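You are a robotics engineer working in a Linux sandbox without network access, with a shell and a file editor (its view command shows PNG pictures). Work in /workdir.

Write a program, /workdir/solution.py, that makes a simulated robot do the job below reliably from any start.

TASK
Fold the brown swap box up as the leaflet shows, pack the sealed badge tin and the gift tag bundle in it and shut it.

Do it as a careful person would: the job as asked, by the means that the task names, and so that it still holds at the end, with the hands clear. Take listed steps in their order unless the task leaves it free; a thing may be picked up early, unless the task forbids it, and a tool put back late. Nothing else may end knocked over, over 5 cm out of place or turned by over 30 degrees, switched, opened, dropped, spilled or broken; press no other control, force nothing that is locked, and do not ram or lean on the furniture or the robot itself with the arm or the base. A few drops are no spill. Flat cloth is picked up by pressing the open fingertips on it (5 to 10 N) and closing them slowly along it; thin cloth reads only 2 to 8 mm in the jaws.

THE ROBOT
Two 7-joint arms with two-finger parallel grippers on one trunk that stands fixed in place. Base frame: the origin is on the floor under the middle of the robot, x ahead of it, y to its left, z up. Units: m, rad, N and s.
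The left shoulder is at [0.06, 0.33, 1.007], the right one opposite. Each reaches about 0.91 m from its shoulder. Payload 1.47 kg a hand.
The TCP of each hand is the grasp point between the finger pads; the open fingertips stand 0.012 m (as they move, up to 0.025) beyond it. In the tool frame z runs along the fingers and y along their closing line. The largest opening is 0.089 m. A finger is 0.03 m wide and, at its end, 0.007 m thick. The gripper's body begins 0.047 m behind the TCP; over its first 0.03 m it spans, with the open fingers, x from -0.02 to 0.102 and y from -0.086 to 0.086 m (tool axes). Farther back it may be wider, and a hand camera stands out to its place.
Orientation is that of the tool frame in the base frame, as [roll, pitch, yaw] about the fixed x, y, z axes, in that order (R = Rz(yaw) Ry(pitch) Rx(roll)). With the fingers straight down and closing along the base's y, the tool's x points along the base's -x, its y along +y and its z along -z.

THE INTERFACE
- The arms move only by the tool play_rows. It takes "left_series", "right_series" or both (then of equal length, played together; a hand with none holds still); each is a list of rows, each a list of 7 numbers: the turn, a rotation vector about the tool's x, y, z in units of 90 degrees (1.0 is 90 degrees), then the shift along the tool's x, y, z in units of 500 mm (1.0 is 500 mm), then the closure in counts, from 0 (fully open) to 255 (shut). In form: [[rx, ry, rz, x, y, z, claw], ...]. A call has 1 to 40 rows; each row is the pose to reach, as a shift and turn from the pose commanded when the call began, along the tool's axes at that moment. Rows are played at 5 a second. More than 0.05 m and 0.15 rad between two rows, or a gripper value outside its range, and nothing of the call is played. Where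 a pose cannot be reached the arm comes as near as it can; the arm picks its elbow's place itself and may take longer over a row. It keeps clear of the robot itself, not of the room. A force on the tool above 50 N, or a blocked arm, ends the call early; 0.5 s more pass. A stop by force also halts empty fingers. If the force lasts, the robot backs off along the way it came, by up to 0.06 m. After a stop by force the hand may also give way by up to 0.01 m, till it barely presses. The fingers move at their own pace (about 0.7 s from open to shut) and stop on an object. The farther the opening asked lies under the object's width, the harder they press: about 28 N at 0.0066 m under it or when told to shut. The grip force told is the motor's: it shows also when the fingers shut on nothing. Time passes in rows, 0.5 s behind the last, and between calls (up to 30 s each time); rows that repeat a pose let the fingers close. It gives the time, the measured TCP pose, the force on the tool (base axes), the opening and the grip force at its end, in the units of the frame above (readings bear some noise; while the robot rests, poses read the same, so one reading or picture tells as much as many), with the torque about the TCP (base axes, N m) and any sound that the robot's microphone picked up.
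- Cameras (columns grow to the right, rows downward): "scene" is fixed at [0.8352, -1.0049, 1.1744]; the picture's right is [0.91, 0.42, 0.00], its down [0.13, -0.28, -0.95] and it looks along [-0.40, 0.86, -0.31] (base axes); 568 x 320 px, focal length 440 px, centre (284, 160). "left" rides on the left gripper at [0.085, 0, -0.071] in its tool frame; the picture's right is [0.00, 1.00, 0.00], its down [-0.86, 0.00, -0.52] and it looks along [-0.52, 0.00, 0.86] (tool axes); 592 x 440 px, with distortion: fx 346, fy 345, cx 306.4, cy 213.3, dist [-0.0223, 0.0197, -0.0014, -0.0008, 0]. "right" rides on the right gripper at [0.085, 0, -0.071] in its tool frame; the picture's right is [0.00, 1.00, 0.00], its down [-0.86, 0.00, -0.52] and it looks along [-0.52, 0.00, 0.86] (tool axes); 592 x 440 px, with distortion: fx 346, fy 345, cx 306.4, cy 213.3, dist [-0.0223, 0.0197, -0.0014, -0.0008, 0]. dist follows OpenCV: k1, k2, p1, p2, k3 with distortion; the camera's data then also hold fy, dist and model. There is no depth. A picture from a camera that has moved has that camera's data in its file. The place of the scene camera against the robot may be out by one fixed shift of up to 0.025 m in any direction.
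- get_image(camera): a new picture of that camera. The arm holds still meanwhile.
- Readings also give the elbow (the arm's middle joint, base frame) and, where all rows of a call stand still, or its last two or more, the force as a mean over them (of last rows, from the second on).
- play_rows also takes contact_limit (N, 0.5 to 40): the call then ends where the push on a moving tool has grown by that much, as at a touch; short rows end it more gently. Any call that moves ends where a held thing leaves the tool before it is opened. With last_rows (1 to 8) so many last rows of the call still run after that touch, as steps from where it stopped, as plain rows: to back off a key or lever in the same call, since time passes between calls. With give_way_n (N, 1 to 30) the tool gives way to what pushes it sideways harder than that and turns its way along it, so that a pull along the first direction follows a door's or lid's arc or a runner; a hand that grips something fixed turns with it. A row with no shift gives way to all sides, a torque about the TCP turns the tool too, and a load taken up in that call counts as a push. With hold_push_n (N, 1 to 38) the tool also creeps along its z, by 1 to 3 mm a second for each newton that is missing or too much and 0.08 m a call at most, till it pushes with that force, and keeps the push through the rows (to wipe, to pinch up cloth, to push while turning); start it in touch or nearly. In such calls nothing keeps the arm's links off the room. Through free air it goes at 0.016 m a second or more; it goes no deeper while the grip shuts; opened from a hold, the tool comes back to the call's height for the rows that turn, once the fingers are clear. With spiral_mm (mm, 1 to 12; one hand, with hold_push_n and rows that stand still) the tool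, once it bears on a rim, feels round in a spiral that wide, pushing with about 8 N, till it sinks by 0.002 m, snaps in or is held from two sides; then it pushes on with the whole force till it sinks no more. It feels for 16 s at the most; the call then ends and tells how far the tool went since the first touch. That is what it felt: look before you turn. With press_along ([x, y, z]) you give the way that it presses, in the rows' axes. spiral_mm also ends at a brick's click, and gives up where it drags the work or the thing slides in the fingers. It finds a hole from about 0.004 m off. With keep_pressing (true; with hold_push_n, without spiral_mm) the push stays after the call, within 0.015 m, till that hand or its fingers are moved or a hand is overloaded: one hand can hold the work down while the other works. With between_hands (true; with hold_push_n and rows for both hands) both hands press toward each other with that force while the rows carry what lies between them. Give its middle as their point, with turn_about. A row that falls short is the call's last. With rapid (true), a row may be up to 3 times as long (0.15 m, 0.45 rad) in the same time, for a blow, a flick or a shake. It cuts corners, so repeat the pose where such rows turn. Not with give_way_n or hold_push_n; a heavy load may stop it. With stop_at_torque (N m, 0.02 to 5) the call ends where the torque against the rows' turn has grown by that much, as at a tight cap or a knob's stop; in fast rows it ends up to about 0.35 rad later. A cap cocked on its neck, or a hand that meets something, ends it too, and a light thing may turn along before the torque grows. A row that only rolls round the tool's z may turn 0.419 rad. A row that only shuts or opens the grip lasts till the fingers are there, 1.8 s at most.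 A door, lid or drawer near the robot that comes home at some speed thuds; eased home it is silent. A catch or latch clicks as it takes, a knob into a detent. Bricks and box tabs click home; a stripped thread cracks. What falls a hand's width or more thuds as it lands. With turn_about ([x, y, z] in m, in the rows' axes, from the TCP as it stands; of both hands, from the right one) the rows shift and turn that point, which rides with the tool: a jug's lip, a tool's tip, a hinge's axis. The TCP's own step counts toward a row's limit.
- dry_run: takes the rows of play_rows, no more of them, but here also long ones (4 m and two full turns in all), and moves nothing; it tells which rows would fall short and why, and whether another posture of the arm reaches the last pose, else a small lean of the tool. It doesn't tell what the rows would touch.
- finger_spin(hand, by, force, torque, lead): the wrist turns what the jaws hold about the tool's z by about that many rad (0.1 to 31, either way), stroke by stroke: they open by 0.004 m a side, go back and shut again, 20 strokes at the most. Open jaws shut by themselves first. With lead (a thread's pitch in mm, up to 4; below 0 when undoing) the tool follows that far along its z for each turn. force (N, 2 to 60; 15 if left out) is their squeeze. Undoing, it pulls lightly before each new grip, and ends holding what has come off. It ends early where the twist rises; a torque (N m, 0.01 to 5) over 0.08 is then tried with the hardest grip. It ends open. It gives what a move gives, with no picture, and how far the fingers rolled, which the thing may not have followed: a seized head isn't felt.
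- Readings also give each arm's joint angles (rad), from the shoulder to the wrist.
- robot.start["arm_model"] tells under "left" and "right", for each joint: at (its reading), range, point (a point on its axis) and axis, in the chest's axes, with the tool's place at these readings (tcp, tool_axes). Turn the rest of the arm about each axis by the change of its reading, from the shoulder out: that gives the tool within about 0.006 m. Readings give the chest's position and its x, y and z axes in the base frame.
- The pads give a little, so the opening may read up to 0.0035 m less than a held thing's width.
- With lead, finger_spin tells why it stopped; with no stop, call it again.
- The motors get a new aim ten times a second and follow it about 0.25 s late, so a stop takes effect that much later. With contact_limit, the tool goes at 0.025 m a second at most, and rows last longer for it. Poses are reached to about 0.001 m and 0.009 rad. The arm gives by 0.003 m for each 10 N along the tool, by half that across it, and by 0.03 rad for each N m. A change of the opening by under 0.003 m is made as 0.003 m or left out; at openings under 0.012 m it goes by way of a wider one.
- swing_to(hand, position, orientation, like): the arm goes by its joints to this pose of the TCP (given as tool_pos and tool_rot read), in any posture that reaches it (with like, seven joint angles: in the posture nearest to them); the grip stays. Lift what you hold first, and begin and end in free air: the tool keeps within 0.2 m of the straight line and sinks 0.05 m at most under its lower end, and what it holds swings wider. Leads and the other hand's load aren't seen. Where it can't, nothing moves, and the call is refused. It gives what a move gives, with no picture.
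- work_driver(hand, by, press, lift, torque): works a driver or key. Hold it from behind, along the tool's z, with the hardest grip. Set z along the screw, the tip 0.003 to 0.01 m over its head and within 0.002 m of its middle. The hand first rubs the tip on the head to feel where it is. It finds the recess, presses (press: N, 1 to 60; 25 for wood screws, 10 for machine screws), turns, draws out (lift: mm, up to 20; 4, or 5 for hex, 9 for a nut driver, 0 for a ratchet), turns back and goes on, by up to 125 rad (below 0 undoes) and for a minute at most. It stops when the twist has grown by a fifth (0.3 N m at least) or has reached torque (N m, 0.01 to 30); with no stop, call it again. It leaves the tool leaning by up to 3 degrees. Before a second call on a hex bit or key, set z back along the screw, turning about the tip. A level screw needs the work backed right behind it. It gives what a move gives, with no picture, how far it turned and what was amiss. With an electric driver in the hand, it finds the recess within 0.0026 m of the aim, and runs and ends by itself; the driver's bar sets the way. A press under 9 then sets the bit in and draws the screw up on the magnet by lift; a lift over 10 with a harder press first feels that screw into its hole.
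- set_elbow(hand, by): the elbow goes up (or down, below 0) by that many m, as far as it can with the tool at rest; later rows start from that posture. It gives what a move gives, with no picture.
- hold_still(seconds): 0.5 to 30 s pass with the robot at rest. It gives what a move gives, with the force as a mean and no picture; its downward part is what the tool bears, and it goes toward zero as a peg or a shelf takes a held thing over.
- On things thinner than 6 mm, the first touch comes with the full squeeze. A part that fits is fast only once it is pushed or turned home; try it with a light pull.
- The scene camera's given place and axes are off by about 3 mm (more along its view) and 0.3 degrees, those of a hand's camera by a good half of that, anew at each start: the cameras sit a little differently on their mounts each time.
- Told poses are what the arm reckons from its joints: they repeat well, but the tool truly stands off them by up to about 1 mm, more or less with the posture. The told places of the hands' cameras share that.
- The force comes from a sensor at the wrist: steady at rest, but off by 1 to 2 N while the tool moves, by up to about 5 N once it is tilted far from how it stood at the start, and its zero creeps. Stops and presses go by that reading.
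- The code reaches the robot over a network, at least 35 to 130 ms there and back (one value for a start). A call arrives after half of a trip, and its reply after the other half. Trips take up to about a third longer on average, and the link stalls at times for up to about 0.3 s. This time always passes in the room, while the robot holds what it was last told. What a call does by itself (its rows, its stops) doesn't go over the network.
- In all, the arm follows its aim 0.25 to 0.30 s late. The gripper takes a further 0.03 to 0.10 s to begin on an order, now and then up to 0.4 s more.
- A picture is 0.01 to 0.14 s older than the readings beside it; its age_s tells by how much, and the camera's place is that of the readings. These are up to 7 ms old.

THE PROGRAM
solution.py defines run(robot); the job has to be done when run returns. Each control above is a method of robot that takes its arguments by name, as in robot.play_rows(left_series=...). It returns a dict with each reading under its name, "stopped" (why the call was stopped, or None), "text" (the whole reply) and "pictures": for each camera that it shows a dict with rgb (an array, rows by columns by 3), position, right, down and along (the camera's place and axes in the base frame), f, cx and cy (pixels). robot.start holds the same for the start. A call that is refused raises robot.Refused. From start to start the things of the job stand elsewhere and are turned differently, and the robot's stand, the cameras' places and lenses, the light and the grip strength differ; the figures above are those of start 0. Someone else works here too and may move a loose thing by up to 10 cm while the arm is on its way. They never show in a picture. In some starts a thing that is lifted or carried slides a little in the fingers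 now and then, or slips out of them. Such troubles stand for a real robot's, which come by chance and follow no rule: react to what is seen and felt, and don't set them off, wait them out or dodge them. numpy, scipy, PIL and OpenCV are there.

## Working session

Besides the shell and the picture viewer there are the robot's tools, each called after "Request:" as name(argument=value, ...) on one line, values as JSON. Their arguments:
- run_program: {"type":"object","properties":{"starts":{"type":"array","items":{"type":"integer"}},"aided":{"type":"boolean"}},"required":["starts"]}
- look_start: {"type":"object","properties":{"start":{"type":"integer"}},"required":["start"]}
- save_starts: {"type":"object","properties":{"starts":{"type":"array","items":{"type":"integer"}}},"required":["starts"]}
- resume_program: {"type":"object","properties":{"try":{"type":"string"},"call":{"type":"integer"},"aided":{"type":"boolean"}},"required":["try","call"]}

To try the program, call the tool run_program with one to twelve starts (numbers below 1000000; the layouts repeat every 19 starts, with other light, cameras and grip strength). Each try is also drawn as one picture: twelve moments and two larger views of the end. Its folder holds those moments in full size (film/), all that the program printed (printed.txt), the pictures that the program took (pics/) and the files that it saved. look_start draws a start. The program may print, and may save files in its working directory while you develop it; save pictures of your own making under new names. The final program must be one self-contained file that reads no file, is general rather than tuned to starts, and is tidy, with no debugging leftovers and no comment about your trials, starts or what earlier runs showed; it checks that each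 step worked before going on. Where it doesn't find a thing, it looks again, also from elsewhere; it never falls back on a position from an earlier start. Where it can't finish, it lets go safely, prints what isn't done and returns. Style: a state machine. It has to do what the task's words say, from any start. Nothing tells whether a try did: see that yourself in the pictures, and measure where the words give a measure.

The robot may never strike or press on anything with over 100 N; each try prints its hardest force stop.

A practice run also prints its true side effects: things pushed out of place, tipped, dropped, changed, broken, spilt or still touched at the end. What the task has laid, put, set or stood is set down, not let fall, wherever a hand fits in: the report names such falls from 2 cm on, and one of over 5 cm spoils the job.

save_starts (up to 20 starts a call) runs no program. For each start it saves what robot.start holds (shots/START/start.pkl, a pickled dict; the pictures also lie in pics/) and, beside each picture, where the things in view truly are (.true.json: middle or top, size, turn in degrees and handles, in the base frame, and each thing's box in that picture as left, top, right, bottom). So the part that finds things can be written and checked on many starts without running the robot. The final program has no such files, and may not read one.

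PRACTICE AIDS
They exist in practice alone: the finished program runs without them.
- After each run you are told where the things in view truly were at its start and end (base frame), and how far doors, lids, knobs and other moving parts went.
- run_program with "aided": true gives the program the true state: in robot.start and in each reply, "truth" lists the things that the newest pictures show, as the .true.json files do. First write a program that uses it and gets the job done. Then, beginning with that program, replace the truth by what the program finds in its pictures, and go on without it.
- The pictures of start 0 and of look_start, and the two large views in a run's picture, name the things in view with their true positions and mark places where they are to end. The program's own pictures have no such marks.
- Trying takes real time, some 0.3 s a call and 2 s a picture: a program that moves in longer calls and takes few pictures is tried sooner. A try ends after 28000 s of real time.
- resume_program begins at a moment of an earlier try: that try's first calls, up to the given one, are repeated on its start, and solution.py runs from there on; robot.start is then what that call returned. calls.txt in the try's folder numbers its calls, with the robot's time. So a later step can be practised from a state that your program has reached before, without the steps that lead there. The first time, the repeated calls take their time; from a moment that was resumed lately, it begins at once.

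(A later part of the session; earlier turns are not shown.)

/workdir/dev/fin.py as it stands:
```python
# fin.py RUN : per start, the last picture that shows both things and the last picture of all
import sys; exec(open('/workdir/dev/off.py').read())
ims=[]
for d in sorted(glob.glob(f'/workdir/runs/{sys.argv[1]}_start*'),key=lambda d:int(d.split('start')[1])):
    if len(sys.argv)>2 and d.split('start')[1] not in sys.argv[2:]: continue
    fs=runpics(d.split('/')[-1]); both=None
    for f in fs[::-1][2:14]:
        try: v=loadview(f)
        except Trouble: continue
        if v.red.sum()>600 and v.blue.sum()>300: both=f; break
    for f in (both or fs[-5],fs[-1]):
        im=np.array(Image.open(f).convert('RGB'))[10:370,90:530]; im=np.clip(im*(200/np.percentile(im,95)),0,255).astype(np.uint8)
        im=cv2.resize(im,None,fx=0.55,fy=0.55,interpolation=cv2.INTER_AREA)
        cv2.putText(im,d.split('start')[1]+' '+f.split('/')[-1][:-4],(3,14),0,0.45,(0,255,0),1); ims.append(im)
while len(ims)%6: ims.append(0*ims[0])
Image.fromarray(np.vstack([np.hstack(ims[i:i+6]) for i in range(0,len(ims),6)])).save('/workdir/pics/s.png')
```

View /workdir/pics/s.png

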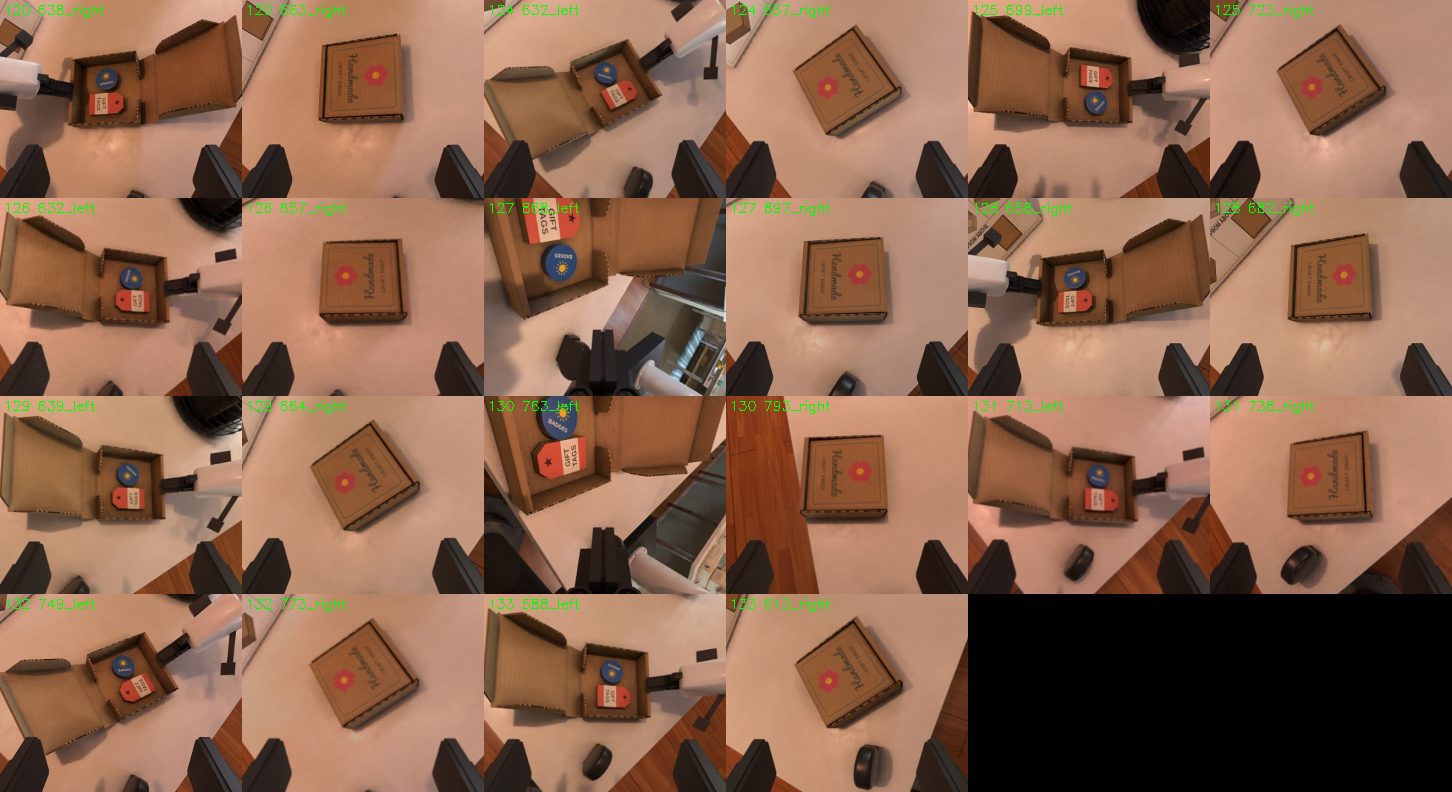

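Request:
run_program(starts=[134,135,136,137,138,139,140,141,142,143])

```text
start 134: the program ran to its end; ended at 1234 s after 591 calls; force stops 0; side effects: none; picture: runs/107_start134/film.png
truly, at the start (base frame, m): brown swap box middle [0.546, 0.045, 0.737], turned -35.0 degrees; sealed badge tin middle [0.757, -0.054, 0.743], turned 149.0 degrees; brown swap box inside top [0.547, 0.047, 0.738], turned -35.0 degrees; gift tag bundle middle [0.573, 0.302, 0.746], turned -123.0 degrees; brown swap box left back ear middle [0.521, 0.181, 0.737], turned to 0.0 degrees (shut 90.0, open 0.0); brown swap box left lid wing middle [0.585, 0.255, 0.736], turned to -0.0 degrees (shut 90.0, open 0.0); brown swap box left side middle [0.465, 0.101, 0.737], turned to -0.0 degrees (shut 90.0, open 0.0); brown swap box back wall middle [0.602, 0.126, 0.737], turned to 0.0 degrees (shut 90.0, open 0.0); brown swap box lid middle [0.655, 0.202, 0.737], turned to -0.0 degrees (shut 90.0, open 0.0); brown swap box left front ear middle [0.408, 0.019, 0.737], turned to -0.0 degrees (shut 90.0, open 0.0); tape measure case middle [0.319, 0.007, 0.771], turned -30.0 degrees; brown swap box lid flap middle [0.706, 0.274, 0.737], turned to 0.0 degrees (shut 90.0, open 0.0); brown swap box front wall middle [0.489, -0.035, 0.737], turned to -0.0 degrees (shut 90.0, open 0.0); brown swap box right back ear middle [0.682, 0.069, 0.736], turned to 0.0 degrees (shut 90.0, open 0.0); brown swap box right lid wing middle [0.729, 0.154, 0.736], turned to 0.0 degrees (shut 90.0, open 0.0); brown swap box wall top middle [0.475, -0.056, 0.737], turned to 0.0 degrees (shut 90.0, open 0.0)
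truly, at the end (base frame, m): brown swap box middle [0.531, 0.04, 0.736], turned 29.0 degrees; brown swap box inside top [0.53, 0.042, 0.738], turned 29.0 degrees
truly, parts that move: brown swap box left back ear turns from 90 (shut) to 0 (open) degrees: 0 at the start, -12.4 to 92.8 on the way, 89.7 at the end; brown swap box left lid wing turns from 90 (shut) to 0 (open) degrees: -0 at the start, -0 to 168.4 on the way, 91.1 at the end; brown swap box left side turns from 90 (shut) to 0 (open) degrees: -0 at the start, -0 to 141.1 on the way, 89.1 at the end; brown swap box back wall turns from 90 (shut) to 0 (open) degrees: 0 at the start, -1.6 to 90.6 on the way, 87.3 at the end; brown swap box lid turns from 90 (shut) to 0 (open) degrees: -0 at the start, -0.6 to 93.1 on the way, 93.1 at the end; brown swap box left front ear turns from 90 (shut) to 0 (open) degrees: -0 at the start, -12.4 to 90.6 on the way, 89.5 at the end; brown swap box lid flap turns from 90 (shut) to 0 (open) degrees: 0 at the start, -1.2 to 102.5 on the way, 86.4 at the end; brown swap box front wall turns from 90 (shut) to 0 (open) degrees: -0 at the start, -0.1 to 90.7 on the way, 89.3 at the end
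The box is folded, packed and shut.

start 135: the program ran to its end; ended at 1320 s after 631 calls; force stops 0; side effects: none; picture: runs/107_start135/film.png
truly, at the start (base frame, m): brown swap box middle [0.6, 0.011, 0.736], turned -30.0 degrees; sealed badge tin middle [0.878, -0.065, 0.743], turned 90.0 degrees; brown swap box inside top [0.601, 0.012, 0.738], turned -30.0 degrees; gift tag bundle middle [0.476, 0.161, 0.743], turned -24.0 degrees; brown swap box inner wall middle [0.526, -0.117, 0.736], turned to 0.0 degrees (shut 90.0, open 0.0); tape measure case middle [0.389, 0.007, 0.771], turned -30.0 degrees; brown swap box wall top middle [0.538, -0.096, 0.736], turned to 0.0 degrees (shut 90.0, open 0.0); brown swap box left front ear middle [0.465, -0.027, 0.736], turned to -0.0 degrees (shut 90.0, open 0.0); brown swap box front wall middle [0.551, -0.075, 0.736], turned to -0.0 degrees (shut 90.0, open 0.0); brown swap box right front ear middle [0.635, -0.125, 0.736], turned to -0.0 degrees (shut 90.0, open 0.0); brown swap box left side middle [0.515, 0.06, 0.736], turned to 0.0 degrees (shut 90.0, open 0.0); brown swap box right side middle [0.685, -0.038, 0.736], turned to 0.0 degrees (shut 90.0, open 0.0); brown swap box left back ear middle [0.564, 0.144, 0.736], turned to 0.0 degrees (shut 90.0, open 0.0); brown swap box back wall middle [0.649, 0.096, 0.736], turned to -0.0 degrees (shut 90.0, open 0.0); brown swap box left lid wing middle [0.62, 0.223, 0.736], turned to 0.0 degrees (shut 90.0, open 0.0); brown swap box right back ear middle [0.733, 0.046, 0.736], turned to 0.0 degrees (shut 90.0, open 0.0)
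truly, at the end (base frame, m): brown swap box middle [0.577, 0.102, 0.736], turned 12.0 degrees; brown swap box inside top [0.577, 0.104, 0.738], turned 12.0 degrees
truly, parts that move: brown swap box inner wall turns from 90 (shut) to 0 (open) degrees: 0 at the start, 0 to 129.5 on the way, 94 at the end; brown swap box wall top turns from 90 (shut) to 0 (open) degrees: 0 at the start, -0.4 to 86.7 on the way, 85 at the end; brown swap box left front ear turns from 90 (shut) to 0 (open) degrees: -0 at the start, -23.3 to 90.9 on the way, 89.5 at the end; brown swap box front wall turns from 90 (shut) to 0 (open) degrees: -0 at the start, -0.1 to 90.7 on the way, 89.3 at the end; brown swap box right front ear turns from 90 (shut) to 0 (open) degrees: -0 at the start, -6.3 to 90.9 on the way, 89.5 at the end; brown swap box left side turns from 90 (shut) to 0 (open) degrees: 0 at the start, 0 to 144.9 on the way, 89.3 at the end; brown swap box right side turns from 90 (shut) to 0 (open) degrees: 0 at the start, 0 to 138.1 on the way, 89.3 at the end; brown swap box left back ear turns from 90 (shut) to 0 (open) degrees: 0 at the start, -23.3 to 92.2 on the way, 89.5 at the end
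The box is folded, packed and shut.

start 136: the program ran to its end; ended at 1319 s after 627 calls; force stops 0; side effects: none; picture: runs/107_start136/film.png
truly, at the start (base frame, m): brown swap box middle [0.555, 0.085, 0.736], turned -27.0 degrees; sealed badge tin middle [0.729, -0.003, 0.743], turned 113.0 degrees; brown swap box inside top [0.556, 0.087, 0.738], turned -27.0 degrees; gift tag bundle middle [0.5, 0.278, 0.745], turned 62.0 degrees; brown swap box inner wall middle [0.487, -0.046, 0.736], turned to -0.0 degrees (shut 90.0, open 0.0); brown swap box wall top middle [0.499, -0.024, 0.736], turned to -0.0 degrees (shut 90.0, open 0.0); brown swap box front wall middle [0.51, -0.002, 0.736], turned to -0.0 degrees (shut 90.0, open 0.0); tape measure case middle [0.354, 0.042, 0.771], turned -30.0 degrees; brown swap box right front ear middle [0.596, -0.049, 0.736], turned to -0.0 degrees (shut 90.0, open 0.0); brown swap box left front ear middle [0.422, 0.041, 0.736], turned to -0.0 degrees (shut 90.0, open 0.0); brown swap box left back ear middle [0.514, 0.217, 0.736], turned to -0.0 degrees (shut 90.0, open 0.0); brown swap box left side middle [0.468, 0.13, 0.736], turned to -0.0 degrees (shut 90.0, open 0.0); brown swap box left lid wing middle [0.567, 0.298, 0.736], turned to -0.0 degrees (shut 90.0, open 0.0); brown swap box right side middle [0.643, 0.04, 0.736], turned to 0.0 degrees (shut 90.0, open 0.0); brown swap box back wall middle [0.601, 0.172, 0.736], turned to -0.0 degrees (shut 90.0, open 0.0); brown swap box lid middle [0.644, 0.255, 0.736], turned to 0.0 degrees (shut 90.0, open 0.0)
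truly, at the end (base frame, m): brown swap box middle [0.562, 0.055, 0.736], turned 28.0 degrees; brown swap box inside top [0.561, 0.057, 0.738], turned 28.0 degrees
truly, parts that move: brown swap box inner wall turns from 90 (shut) to 0 (open) degrees: -0 at the start, -0 to 128.5 on the way, 94.9 at the end; brown swap box wall top turns from 90 (shut) to 0 (open) degrees: -0 at the start, -0.3 to 85.8 on the way, 84.1 at the end; brown swap box front wall turns from 90 (shut) to 0 (open) degrees: -0 at the start, -0.1 to 90.7 on the way, 89.3 at the end; brown swap box right front ear turns from 90 (shut) to 0 (open) degrees: -0 at the start, -6.9 to 90.9 on the way, 89.5 at the end; brown swap box left front ear turns from 90 (shut) to 0 (open) degrees: -0 at the start, -15.8 to 90.9 on the way, 89.5 at the end; brown swap box left back ear turns from 90 (shut) to 0 (open) degrees: -0 at the start, -15.8 to 94.1 on the way, 89.3 at the end; brown swap box left side turns from 90 (shut) to 0 (open) degrees: -0 at the start, -0 to 142.6 on the way, 89.1 at the end; brown swap box left lid wing turns from 90 (shut) to 0 (open) degrees: -0 at the start, -0.2 to 162.6 on the way, 89.2 at the end
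The box is folded, packed and shut.

start 137: the program ran to its end; ended at 1361 s after 649 calls; force stops 0; side effects: none; picture: runs/107_start137/film.png
truly, at the start (base frame, m): brown swap box middle [0.5, -0.249, 0.737], turned 116.0 degrees; sealed badge tin middle [0.473, -0.531, 0.743], turned 149.0 degrees; brown swap box inside top [0.499, -0.25, 0.738], turned 116.0 degrees; gift tag bundle middle [0.523, -0.057, 0.743], turned 17.0 degrees; felt pen middle [0.544, -0.616, 0.86], turned -91.0 degrees; tape measure case middle [0.28, -0.121, 0.771], turned -75.0 degrees; felt pen middle [0.534, -0.668, 0.86], turned -90.0 degrees; brown swap box left lid wing middle [0.365, -0.414, 0.737], turned to 0.0 degrees (shut 90.0, open 0.0); brown swap box right side middle [0.457, -0.161, 0.737], turned to -0.0 degrees (shut 90.0, open 0.0); brown swap box lid flap middle [0.249, -0.373, 0.737], turned to 0.1 degrees (shut 90.0, open 0.0); felt pen middle [0.596, -0.626, 0.86], turned -90.0 degrees; brown swap box right back ear middle [0.369, -0.204, 0.737], turned to 0.0 degrees (shut 90.0, open 0.0); brown swap box right front ear middle [0.547, -0.117, 0.737], turned to -0.0 degrees (shut 90.0, open 0.0); brown swap box lid middle [0.328, -0.334, 0.737], turned to 0.0 degrees (shut 90.0, open 0.0); brown swap box left back ear middle [0.456, -0.38, 0.737], turned to 0.0 degrees (shut 90.0, open 0.0); black caddy cup middle [0.565, -0.647, 0.827], turned -90.0 degrees
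truly, at the end (base frame, m): brown swap box middle [0.547, -0.111, 0.736], turned 168.0 degrees; brown swap box inside top [0.547, -0.112, 0.738], turned 168.0 degrees; felt pen middle [0.544, -0.616, 0.86], turned -91.0 degrees; felt pen middle [0.534, -0.668, 0.86], turned -90.0 degrees; felt pen middle [0.596, -0.626, 0.86], turned -90.0 degrees; black caddy cup middle [0.565, -0.647, 0.827], turned -90.0 degrees; felt pen middle [0.586, -0.678, 0.86], turned -91.0 degrees; black caddy cup middle [0.536, -0.753, 0.827], turned -90.0 degrees; felt pen middle [0.651, -0.645, 0.86], turned -91.0 degrees; felt pen middle [0.641, -0.697, 0.86], turned -90.0 degrees; turning tool caddy basket middle [0.604, -0.715, 0.804], turned to -0.0 degrees (shut 0.0, open 360.0)
truly, parts that move: brown swap box left lid wing turns from 90 (shut) to 0 (open) degrees: 0 at the start, 0 to 170.7 on the way, 93.5 at the end; brown swap box right side turns from 90 (shut) to 0 (open) degrees: -0 at the start, -0.1 to 142.5 on the way, 89.9 at the end; brown swap box lid flap turns from 90 (shut) to 0 (open) degrees: 0.1 at the start, -1.3 to 100.8 on the way, 85.4 at the end; brown swap box right back ear turns from 90 (shut) to 0 (open) degrees: 0 at the start, -15.4 to 105 on the way, 89.4 at the end; brown swap box right front ear turns from 90 (shut) to 0 (open) degrees: -0 at the start, -15.5 to 90.9 on the way, 89.5 at the end; brown swap box lid turns from 90 (shut) to 0 (open) degrees: 0 at the start, -0.4 to 94.4 on the way, 94.4 at the end; brown swap box left back ear turns from 90 (shut) to 0 (open) degrees: 0 at the start, -7.2 to 90.1 on the way, 89.4 at the end; brown swap box back wall turns from 90 (shut) to 0 (open) degrees: 0 at the start, -1.3 to 90.6 on the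 way, 88.3 at the end
The box is folded, packed and shut.

start 138: the program ran to its end; ended at 1337 s after 625 calls; force stops 0; side effects: none; picture: runs/107_start138/film.png
truly, at the start (base frame, m): brown swap box middle [0.606, 0.158, 0.736], turned -22.0 degrees; sealed badge tin middle [0.838, -0.064, 0.743], turned 157.0 degrees; brown swap box inside top [0.606, 0.16, 0.738], turned -22.0 degrees; gift tag bundle middle [0.639, 0.344, 0.746], turned 30.0 degrees; tape measure case middle [0.389, 0.077, 0.771], turned -30.0 degrees; brown swap box left side middle [0.514, 0.194, 0.736], turned to 0.0 degrees (shut 90.0, open 0.0); brown swap box left front ear middle [0.478, 0.101, 0.736], turned to 0.0 degrees (shut 90.0, open 0.0); brown swap box left back ear middle [0.55, 0.285, 0.737], turned to 0.0 degrees (shut 90.0, open 0.0); brown swap box front wall middle [0.569, 0.067, 0.736], turned to -0.0 degrees (shut 90.0, open 0.0); brown swap box left lid wing middle [0.595, 0.371, 0.736], turned to 0.0 degrees (shut 90.0, open 0.0); brown swap box back wall middle [0.642, 0.249, 0.736], turned to -0.0 degrees (shut 90.0, open 0.0); brown swap box wall top middle [0.56, 0.043, 0.736], turned to -0.0 degrees (shut 90.0, open 0.0); brown swap box inner wall middle [0.551, 0.021, 0.736], turned to 0.0 degrees (shut 90.0, open 0.0); brown swap box lid middle [0.676, 0.336, 0.736], turned to 0.0 degrees (shut 90.0, open 0.0)
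truly, at the end (base frame, m): brown swap box middle [0.561, 0.056, 0.736], turned 14.0 degrees; brown swap box inside top [0.561, 0.058, 0.738], turned 14.0 degrees
truly, parts that move: brown swap box left side turns from 90 (shut) to 0 (open) degrees: 0 at the start, 0 to 142.7 on the way, 89.3 at the end; brown swap box left front ear turns from 90 (shut) to 0 (open) degrees: 0 at the start, -16.1 to 90.9 on the way, 89.5 at the end; brown swap box left back ear turns from 90 (shut) to 0 (open) degrees: 0 at the start, -16.1 to 94.7 on the way, 89.4 at the end; brown swap box front wall turns from 90 (shut) to 0 (open) degrees: -0 at the start, -0.1 to 90.7 on the way, 89.3 at the end; brown swap box left lid wing turns from 90 (shut) to 0 (open) degrees: 0 at the start, 0 to 168.6 on the way, 92.8 at the end; brown swap box back wall turns from 90 (shut) to 0 (open) degrees: -0 at the start, -1.4 to 90.6 on the way, 87.8 at the end; brown swap box wall top turns from 90 (shut) to 0 (open) degrees: -0 at the start, -0.5 to 85.9 on the way, 84.2 at the end; brown swap box inner wall turns from 90 (shut) to 0 (open) degrees: 0 at the start, 0 to 133.9 on the way, 94.9 at the end
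The box is folded, packed and shut.

start 139: the program ran to its end; ended at 1308 s after 629 calls; force stops 1, the hardest at 50 N; side effects: none; picture: runs/107_start139/film.png
truly, at the start (base frame, m): brown swap box middle [0.553, -0.165, 0.737], turned -148.0 degrees; sealed badge tin middle [0.821, -0.133, 0.743], turned -95.0 degrees; brown swap box inside top [0.554, -0.166, 0.738], turned -148.0 degrees; gift tag bundle middle [0.563, 0.135, 0.743], turned 98.0 degrees; brown swap box right side middle [0.47, -0.216, 0.737], turned to -0.0 degrees (shut 90.0, open 0.0); brown swap box right back ear middle [0.521, -0.299, 0.737], turned to 0.0 degrees (shut 90.0, open 0.0); tape measure case middle [0.354, -0.099, 0.771], turned -30.0 degrees; brown swap box right front ear middle [0.417, -0.131, 0.737], turned to -0.0 degrees (shut 90.0, open 0.0); box leaflet middle [0.809, 0.23, 0.859], turned -38.0 degrees; brown swap box back wall middle [0.605, -0.248, 0.737], turned to 0.0 degrees (shut 90.0, open 0.0); brown swap box front wall middle [0.501, -0.081, 0.737], turned to -0.2 degrees (shut 90.0, open 0.0); brown swap box right lid wing middle [0.581, -0.376, 0.737], turned to 0.0 degrees (shut 90.0, open 0.0); brown swap box wall top middle [0.488, -0.06, 0.737], turned to -0.0 degrees (shut 90.0, open 0.0); brown swap box inner wall middle [0.475, -0.039, 0.737], turned to 0.0 degrees (shut 90.0, open 0.0); brown swap box left front ear middle [0.584, -0.028, 0.737], turned to -0.0 degrees (shut 90.0, open 0.0); brown swap box lid middle [0.654, -0.327, 0.737], turned to 0.0 degrees (shut 90.0, open 0.0)
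truly, at the end (base frame, m): brown swap box inside top [0.61, -0.099, 0.738], turned 168.0 degrees
truly, parts that move: brown swap box right side turns from 90 (shut) to 0 (open) degrees: -0 at the start, -0 to 142.4 on the way, 89.3 at the end; brown swap box right back ear turns from 90 (shut) to 0 (open) degrees: 0 at the start, -15 to 96 on the way, 89.5 at the end; brown swap box right front ear turns from 90 (shut) to 0 (open) degrees: -0 at the start, -15.1 to 90.9 on the way, 89.5 at the end; brown swap box back wall turns from 90 (shut) to 0 (open) degrees: 0 at the start, -1.3 to 90.6 on the way, 89.1 at the end; brown swap box front wall turns from 90 (shut) to 0 (open) degrees: -0.2 at the start, -0.2 to 90.7 on the way, 89.3 at the end; brown swap box right lid wing turns from 90 (shut) to 0 (open) degrees: 0 at the start, -0.1 to 169.2 on the way, 91 at the end; brown swap box wall top turns from 90 (shut) to 0 (open) degrees: -0 at the start, -0 to 85.9 on the way, 84.2 at the end; brown swap box inner wall turns from 90 (shut) to 0 (open) degrees: 0 at the start, 0 to 132.6 on the way, 94.8 at the end
Trying to roll the inner wall in: stopped in row 3 (right hand): the force on the tool passed its limit at 50 N (the readings are from after the stop); the commanded pose is now the measured one
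The box is folded, packed and shut.

start 140: the program ran to its end; ended at 1298 s after 619 calls; force stops 0; side effects: none; picture: runs/107_start140/film.png
truly, at the start (base frame, m): brown swap box middle [0.599, -0.119, 0.737], turned -32.0 degrees; sealed badge tin middle [0.828, -0.063, 0.743], turned -57.0 degrees; brown swap box inside top [0.6, -0.117, 0.738], turned -32.0 degrees; gift tag bundle middle [0.621, 0.287, 0.743], turned -26.0 degrees; brown swap box left lid wing middle [0.629, 0.092, 0.737], turned to 0.0 degrees (shut 90.0, open 0.0); brown swap box left front ear middle [0.463, -0.151, 0.737], turned to -0.0 degrees (shut 90.0, open 0.0); box leaflet middle [0.835, 0.359, 0.859], turned -42.0 degrees; brown swap box lid flap middle [0.749, 0.117, 0.737], turned to 0.1 degrees (shut 90.0, open 0.0); brown swap box inner wall middle [0.52, -0.243, 0.737], turned to 0.0 degrees (shut 90.0, open 0.0); brown swap box wall top middle [0.533, -0.223, 0.737], turned to -0.0 degrees (shut 90.0, open 0.0); brown swap box front wall middle [0.547, -0.202, 0.737], turned to -0.2 degrees (shut 90.0, open 0.0); brown swap box lid middle [0.702, 0.043, 0.737], turned to 0.0 degrees (shut 90.0, open 0.0); brown swap box left back ear middle [0.569, 0.016, 0.737], turned to 0.0 degrees (shut 90.0, open 0.0); brown swap box left side middle [0.516, -0.066, 0.737], turned to -0.0 degrees (shut 90.0, open 0.0); tape measure case middle [0.319, 0.007, 0.771], turned -30.0 degrees; brown swap box right front ear middle [0.628, -0.256, 0.737], turned to -0.0 degrees (shut 90.0, open 0.0)
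truly, at the end (base frame, m): brown swap box middle [0.578, -0.007, 0.736], turned 20.0 degrees; brown swap box inside top [0.577, -0.005, 0.738], turned 20.0 degrees
truly, parts that move: brown swap box left lid wing turns from 90 (shut) to 0 (open) degrees: 0 at the start, -0.1 to 165.8 on the way, 90.4 at the end; brown swap box left front ear turns from 90 (shut) to 0 (open) degrees: -0 at the start, -15.3 to 91 on the way, 89.5 at the end; brown swap box lid flap turns from 90 (shut) to 0 (open) degrees: 0.1 at the start, -1.3 to 101.5 on the way, 87 at the end; brown swap box inner wall turns from 90 (shut) to 0 (open) degrees: 0 at the start, 0 to 116.8 on the way, 91.9 at the end; brown swap box wall top turns from 90 (shut) to 0 (open) degrees: -0 at the start, -0.3 to 88 on the way, 87.2 at the end; brown swap box front wall turns from 90 (shut) to 0 (open) degrees: -0.2 at the start, -0.2 to 90.7 on the way, 89.3 at the end; brown swap box lid turns from 90 (shut) to 0 (open) degrees: 0 at the start, -0.5 to 93.1 on the way, 93.1 at the end; brown swap box left back ear turns from 90 (shut) to 0 (open) degrees: 0 at the start, -15.3 to 93.1 on the way, 89.5 at the end
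The box is folded, packed and shut.

start 141: the program ran to its end; ended at 1277 s after 590 calls; force stops 0; side effects: none; picture: runs/107_start141/film.png
truly, at the start (base frame, m): brown swap box middle [0.525, 0.1, 0.736], turned -39.0 degrees; sealed badge tin middle [0.788, -0.114, 0.743], turned 87.0 degrees; brown swap box inside top [0.526, 0.102, 0.738], turned -39.0 degrees; gift tag bundle middle [0.622, 0.253, 0.746], turned -51.0 degrees; brown swap box left side middle [0.449, 0.162, 0.736], turned to 0.0 degrees (shut 90.0, open 0.0); brown swap box left back ear middle [0.51, 0.238, 0.737], turned to 0.0 degrees (shut 90.0, open 0.0); brown swap box left front ear middle [0.386, 0.084, 0.736], turned to 0.0 degrees (shut 90.0, open 0.0); brown swap box back wall middle [0.587, 0.177, 0.736], turned to -0.0 degrees (shut 90.0, open 0.0); tape measure case middle [0.319, 0.007, 0.771], turned -30.0 degrees; brown swap box left lid wing middle [0.579, 0.307, 0.736], turned to 0.0 degrees (shut 90.0, open 0.0); brown swap box front wall middle [0.463, 0.024, 0.736], turned to -0.0 degrees (shut 90.0, open 0.0); brown swap box wall top middle [0.447, 0.005, 0.736], turned to 0.0 degrees (shut 90.0, open 0.0); brown swap box inner wall middle [0.432, -0.014, 0.736], turned to 0.0 degrees (shut 90.0, open 0.0); brown swap box lid middle [0.645, 0.249, 0.736], turned to 0.0 degrees (shut 90.0, open 0.0); brown swap box right side middle [0.601, 0.039, 0.736], turned to -0.0 degrees (shut 90.0, open 0.0); brown swap box right back ear middle [0.663, 0.115, 0.736], turned to 0.0 degrees (shut 90.0, open 0.0)
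truly, at the end (base frame, m): brown swap box inside top [0.566, 0.121, 0.738], turned 19.0 degrees
truly, parts that move: brown swap box left side turns from 90 (shut) to 0 (open) degrees: 0 at the start, 0 to 142.5 on the way, 89.4 at the end; brown swap box left back ear turns from 90 (shut) to 0 (open) degrees: 0 at the start, -15.4 to 107.6 on the way, 89.4 at the end; brown swap box left front ear turns from 90 (shut) to 0 (open) degrees: 0 at the start, -15.4 to 90.9 on the way, 89.5 at the end; brown swap box back wall turns from 90 (shut) to 0 (open) degrees: -0 at the start, -1.7 to 90.6 on the way, 88.7 at the end; brown swap box left lid wing turns from 90 (shut) to 0 (open) degrees: 0 at the start, -0.3 to 165.1 on the way, 90 at the end; brown swap box front wall turns from 90 (shut) to 0 (open) degrees: -0 at the start, -0.1 to 90.7 on the way, 89.3 at the end; brown swap box wall top turns from 90 (shut) to 0 (open) degrees: 0 at the start, -1.1 to 86.2 on the way, 84.1 at the end; brown swap box inner wall turns from 90 (shut) to 0 (open) degrees: 0 at the start, 0 to 130.2 on the way, 94.9 at the end
The box is folded, packed and shut.

start 142: the program ran to its end; ended at 1595 s after 780 calls; force stops 0; side effects: none; picture: runs/107_start142/film.png
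truly, at the start (base frame, m): brown swap box middle [0.412, -0.348, 0.736], turned -119.0 degrees; sealed badge tin middle [0.675, -0.509, 0.746], turned 61.0 degrees; brown swap box inside top [0.413, -0.349, 0.738], turned -119.0 degrees; gift tag bundle middle [0.469, -0.156, 0.743], turned -70.0 degrees; felt pen middle [0.544, -0.616, 0.86], turned -91.0 degrees; tape measure case middle [0.28, -0.121, 0.771], turned -75.0 degrees; brown swap box left front ear middle [0.371, -0.214, 0.736], turned to -0.0 degrees (shut 90.0, open 0.0); felt pen middle [0.534, -0.668, 0.86], turned -90.0 degrees; felt pen middle [0.596, -0.626, 0.86], turned -90.0 degrees; brown swap box left side middle [0.459, -0.262, 0.736], turned to 0.0 degrees (shut 90.0, open 0.0); brown swap box right side middle [0.364, -0.434, 0.736], turned to 0.0 degrees (shut 90.0, open 0.0); brown swap box right back ear middle [0.45, -0.481, 0.736], turned to 0.0 degrees (shut 90.0, open 0.0); felt pen middle [0.586, -0.678, 0.86], turned -91.0 degrees; black caddy cup middle [0.565, -0.647, 0.827], turned -90.0 degrees; brown swap box back wall middle [0.498, -0.395, 0.736], turned to -0.0 degrees (shut 90.0, open 0.0); brown swap box right front ear middle [0.276, -0.386, 0.737], turned to 0.0 degrees (shut 90.0, open 0.0)
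truly, at the end (base frame, m): brown swap box inside top [0.513, -0.125, 0.738], turned 145.0 degrees; felt pen middle [0.534, -0.668, 0.86], turned -90.0 degrees; felt pen middle [0.544, -0.616, 0.86], turned -91.0 degrees; black caddy cup middle [0.536, -0.753, 0.827], turned -90.0 degrees; black caddy cup middle [0.565, -0.647, 0.827], turned -90.0 degrees; felt pen middle [0.586, -0.678, 0.86], turned -91.0 degrees; felt pen middle [0.596, -0.626, 0.86], turned -90.0 degrees
truly, parts that move: brown swap box left front ear turns from 90 (shut) to 0 (open) degrees: -0 at the start, -11.7 to 90.9 on the way, 89.5 at the end; brown swap box left side turns from 90 (shut) to 0 (open) degrees: 0 at the start, 0 to 140.8 on the way, 89.5 at the end; brown swap box right side turns from 90 (shut) to 0 (open) degrees: 0 at the start, 0 to 142.7 on the way, 89.5 at the end; brown swap box right back ear turns from 90 (shut) to 0 (open) degrees: 0 at the start, -16.1 to 96.5 on the way, 89.4 at the end; brown swap box back wall turns from 90 (shut) to 0 (open) degrees: -0 at the start, -1.3 to 90.6 on the way, 88.6 at the end; brown swap box right front ear turns from 90 (shut) to 0 (open) degrees: 0 at the start, -16.1 to 90.9 on the way, 89.5 at the end; brown swap box right lid wing turns from 90 (shut) to 0 (open) degrees: -0 at the start, -0 to 167.2 on the way, 91.2 at the end; brown swap box front wall turns from 90 (shut) to 0 (open) degrees: -0 at the start, -0.1 to 90.7 on the way, 89.3 at the end
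The box is folded, packed and shut.

start 143: the program ran to its end; ended at 1246 s after 601 calls; force stops 0; side effects: none; picture: runs/107_start143/film.png
truly, at the start (base frame, m): brown swap box middle [0.553, 0.015, 0.736], turned -22.0 degrees; sealed badge tin middle [0.817, 0.031, 0.743], turned -119.0 degrees; brown swap box inside top [0.554, 0.016, 0.738], turned -22.0 degrees; gift tag bundle middle [0.451, 0.208, 0.743], turned -78.0 degrees; brown swap box inner wall middle [0.498, -0.122, 0.736], turned to 0.0 degrees (shut 90.0, open 0.0); brown swap box right front ear middle [0.607, -0.115, 0.736], turned to -0.0 degrees (shut 90.0, open 0.0); brown swap box wall top middle [0.507, -0.099, 0.736], turned to 0.0 degrees (shut 90.0, open 0.0); brown swap box front wall middle [0.517, -0.076, 0.736], turned to -0.0 degrees (shut 90.0, open 0.0); brown swap box left front ear middle [0.425, -0.042, 0.736], turned to -0.0 degrees (shut 90.0, open 0.0); brown swap box right side middle [0.644, -0.022, 0.736], turned to 0.0 degrees (shut 90.0, open 0.0); felt pen middle [0.856, -0.156, 0.86], turned -45.0 degrees; brown swap box left back ear middle [0.499, 0.142, 0.736], turned to 0.0 degrees (shut 90.0, open 0.0); felt pen middle [0.886, -0.2, 0.86], turned -44.0 degrees; brown swap box left lid wing middle [0.544, 0.228, 0.736], turned to 0.0 degrees (shut 90.0, open 0.0); brown swap box left side middle [0.462, 0.051, 0.736], turned to 0.0 degrees (shut 90.0, open 0.0); tape measure case middle [0.319, 0.007, 0.771], turned -30.0 degrees
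truly, at the end (base frame, m): brown swap box middle [0.544, 0.025, 0.736], turned 28.0 degrees; brown swap box inside top [0.543, 0.027, 0.738], turned 28.0 degrees
truly, parts that move: brown swap box inner wall turns from 90 (shut) to 0 (open) degrees: 0 at the start, 0 to 124.2 on the way, 93.6 at the end; brown swap box right front ear turns from 90 (shut) to 0 (open) degrees: -0 at the start, -8.2 to 90.9 on the way, 89.5 at the end; brown swap box wall top turns from 90 (shut) to 0 (open) degrees: 0 at the start, -0.6 to 87.2 on the way, 85.4 at the end; brown swap box front wall turns from 90 (shut) to 0 (open) degrees: -0 at the start, -0.1 to 90.7 on the way, 89.3 at the end; brown swap box left front ear turns from 90 (shut) to 0 (open) degrees: -0 at the start, -22.9 to 90.9 on the way, 89.5 at the end; brown swap box right side turns from 90 (shut) to 0 (open) degrees: 0 at the start, 0 to 139.1 on the way, 89.3 at the end; brown swap box left back ear turns from 90 (shut) to 0 (open) degrees: 0 at the start, -22.9 to 94.1 on the way, 89.4 at the end; brown swap box left lid wing turns from 90 (shut) to 0 (open) degrees: 0 at the start, 0 to 172 on the way, 93.4 at the end
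The box is folded, packed and shut.
```

```bash
cd /workdir/dev; python3 fin.py 107; cmp <(cat src/p*.py) ../solution.py && echo clean; cmp ../solution.py ../runs/107_start143/solution.py && echo same-as-run; grep -n "open(\|pickle\|truth\|DEBUG\|imwrite\|\.save\|np\.load\|start [0-9]\|trial" ../solution.py; grep -n "#" ../solution.py | grep -v "^.*# ----"; awk 'length>120' ../solution.py | wc -l
```

```text
clean
same-as-run
497:        # The band round the tags cuts their colour in two, so pairs of patches are tried as well.
1358:        # Once it has been bent, the lid's crease is too soft to bring the back wall along: push close to it.
1665:        # The arm gives under the push and may bear on the table, whose friction would take the push off the edge.
1797:            # The tabs stick on the floor short of their slots: ease off, so that the pinch can draw them on.
1906:# These do no harm when repeated and hardly show in a picture, so they count only once they have run to their end.
2190:    # the tin and the tags
0
```

View /workdir/pics/s.png

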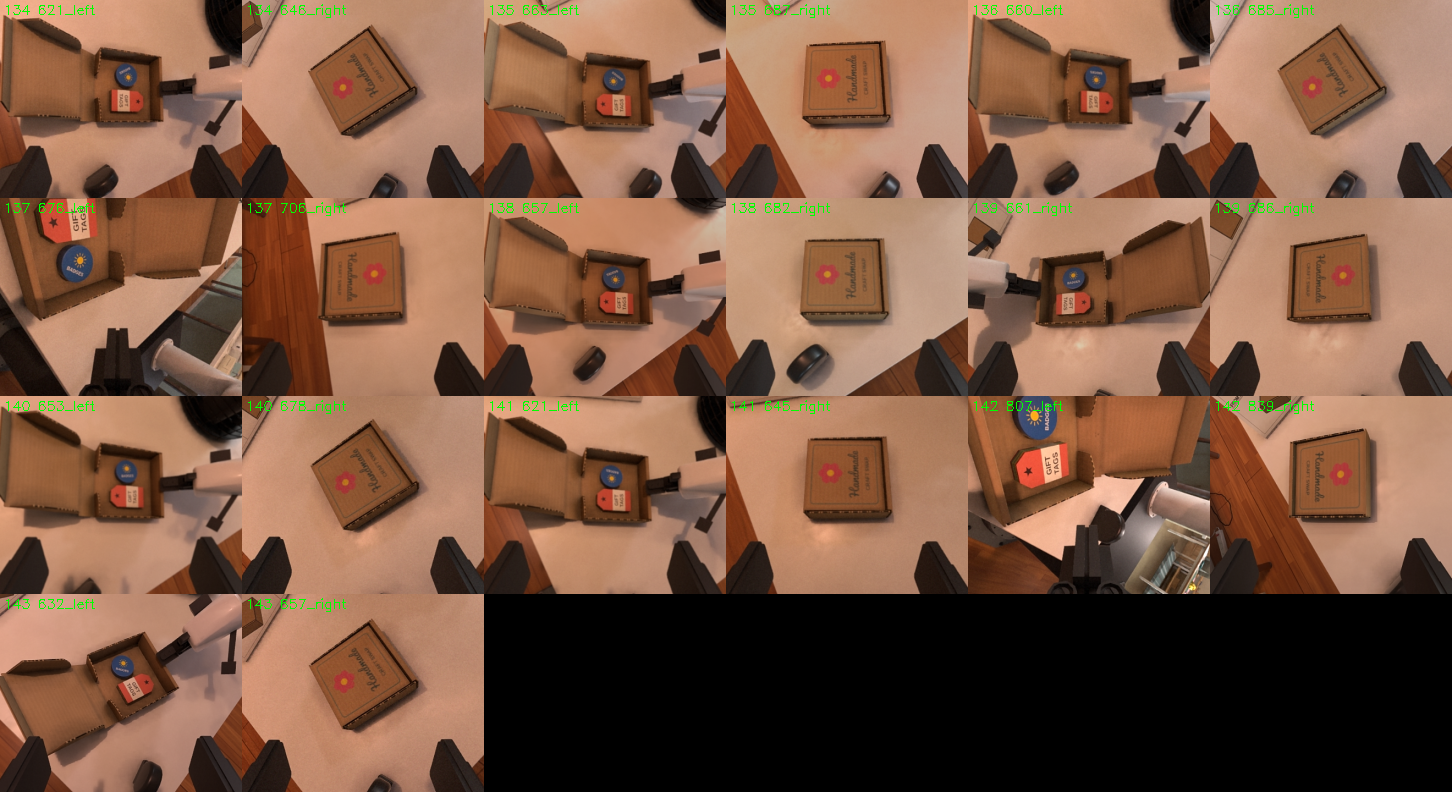

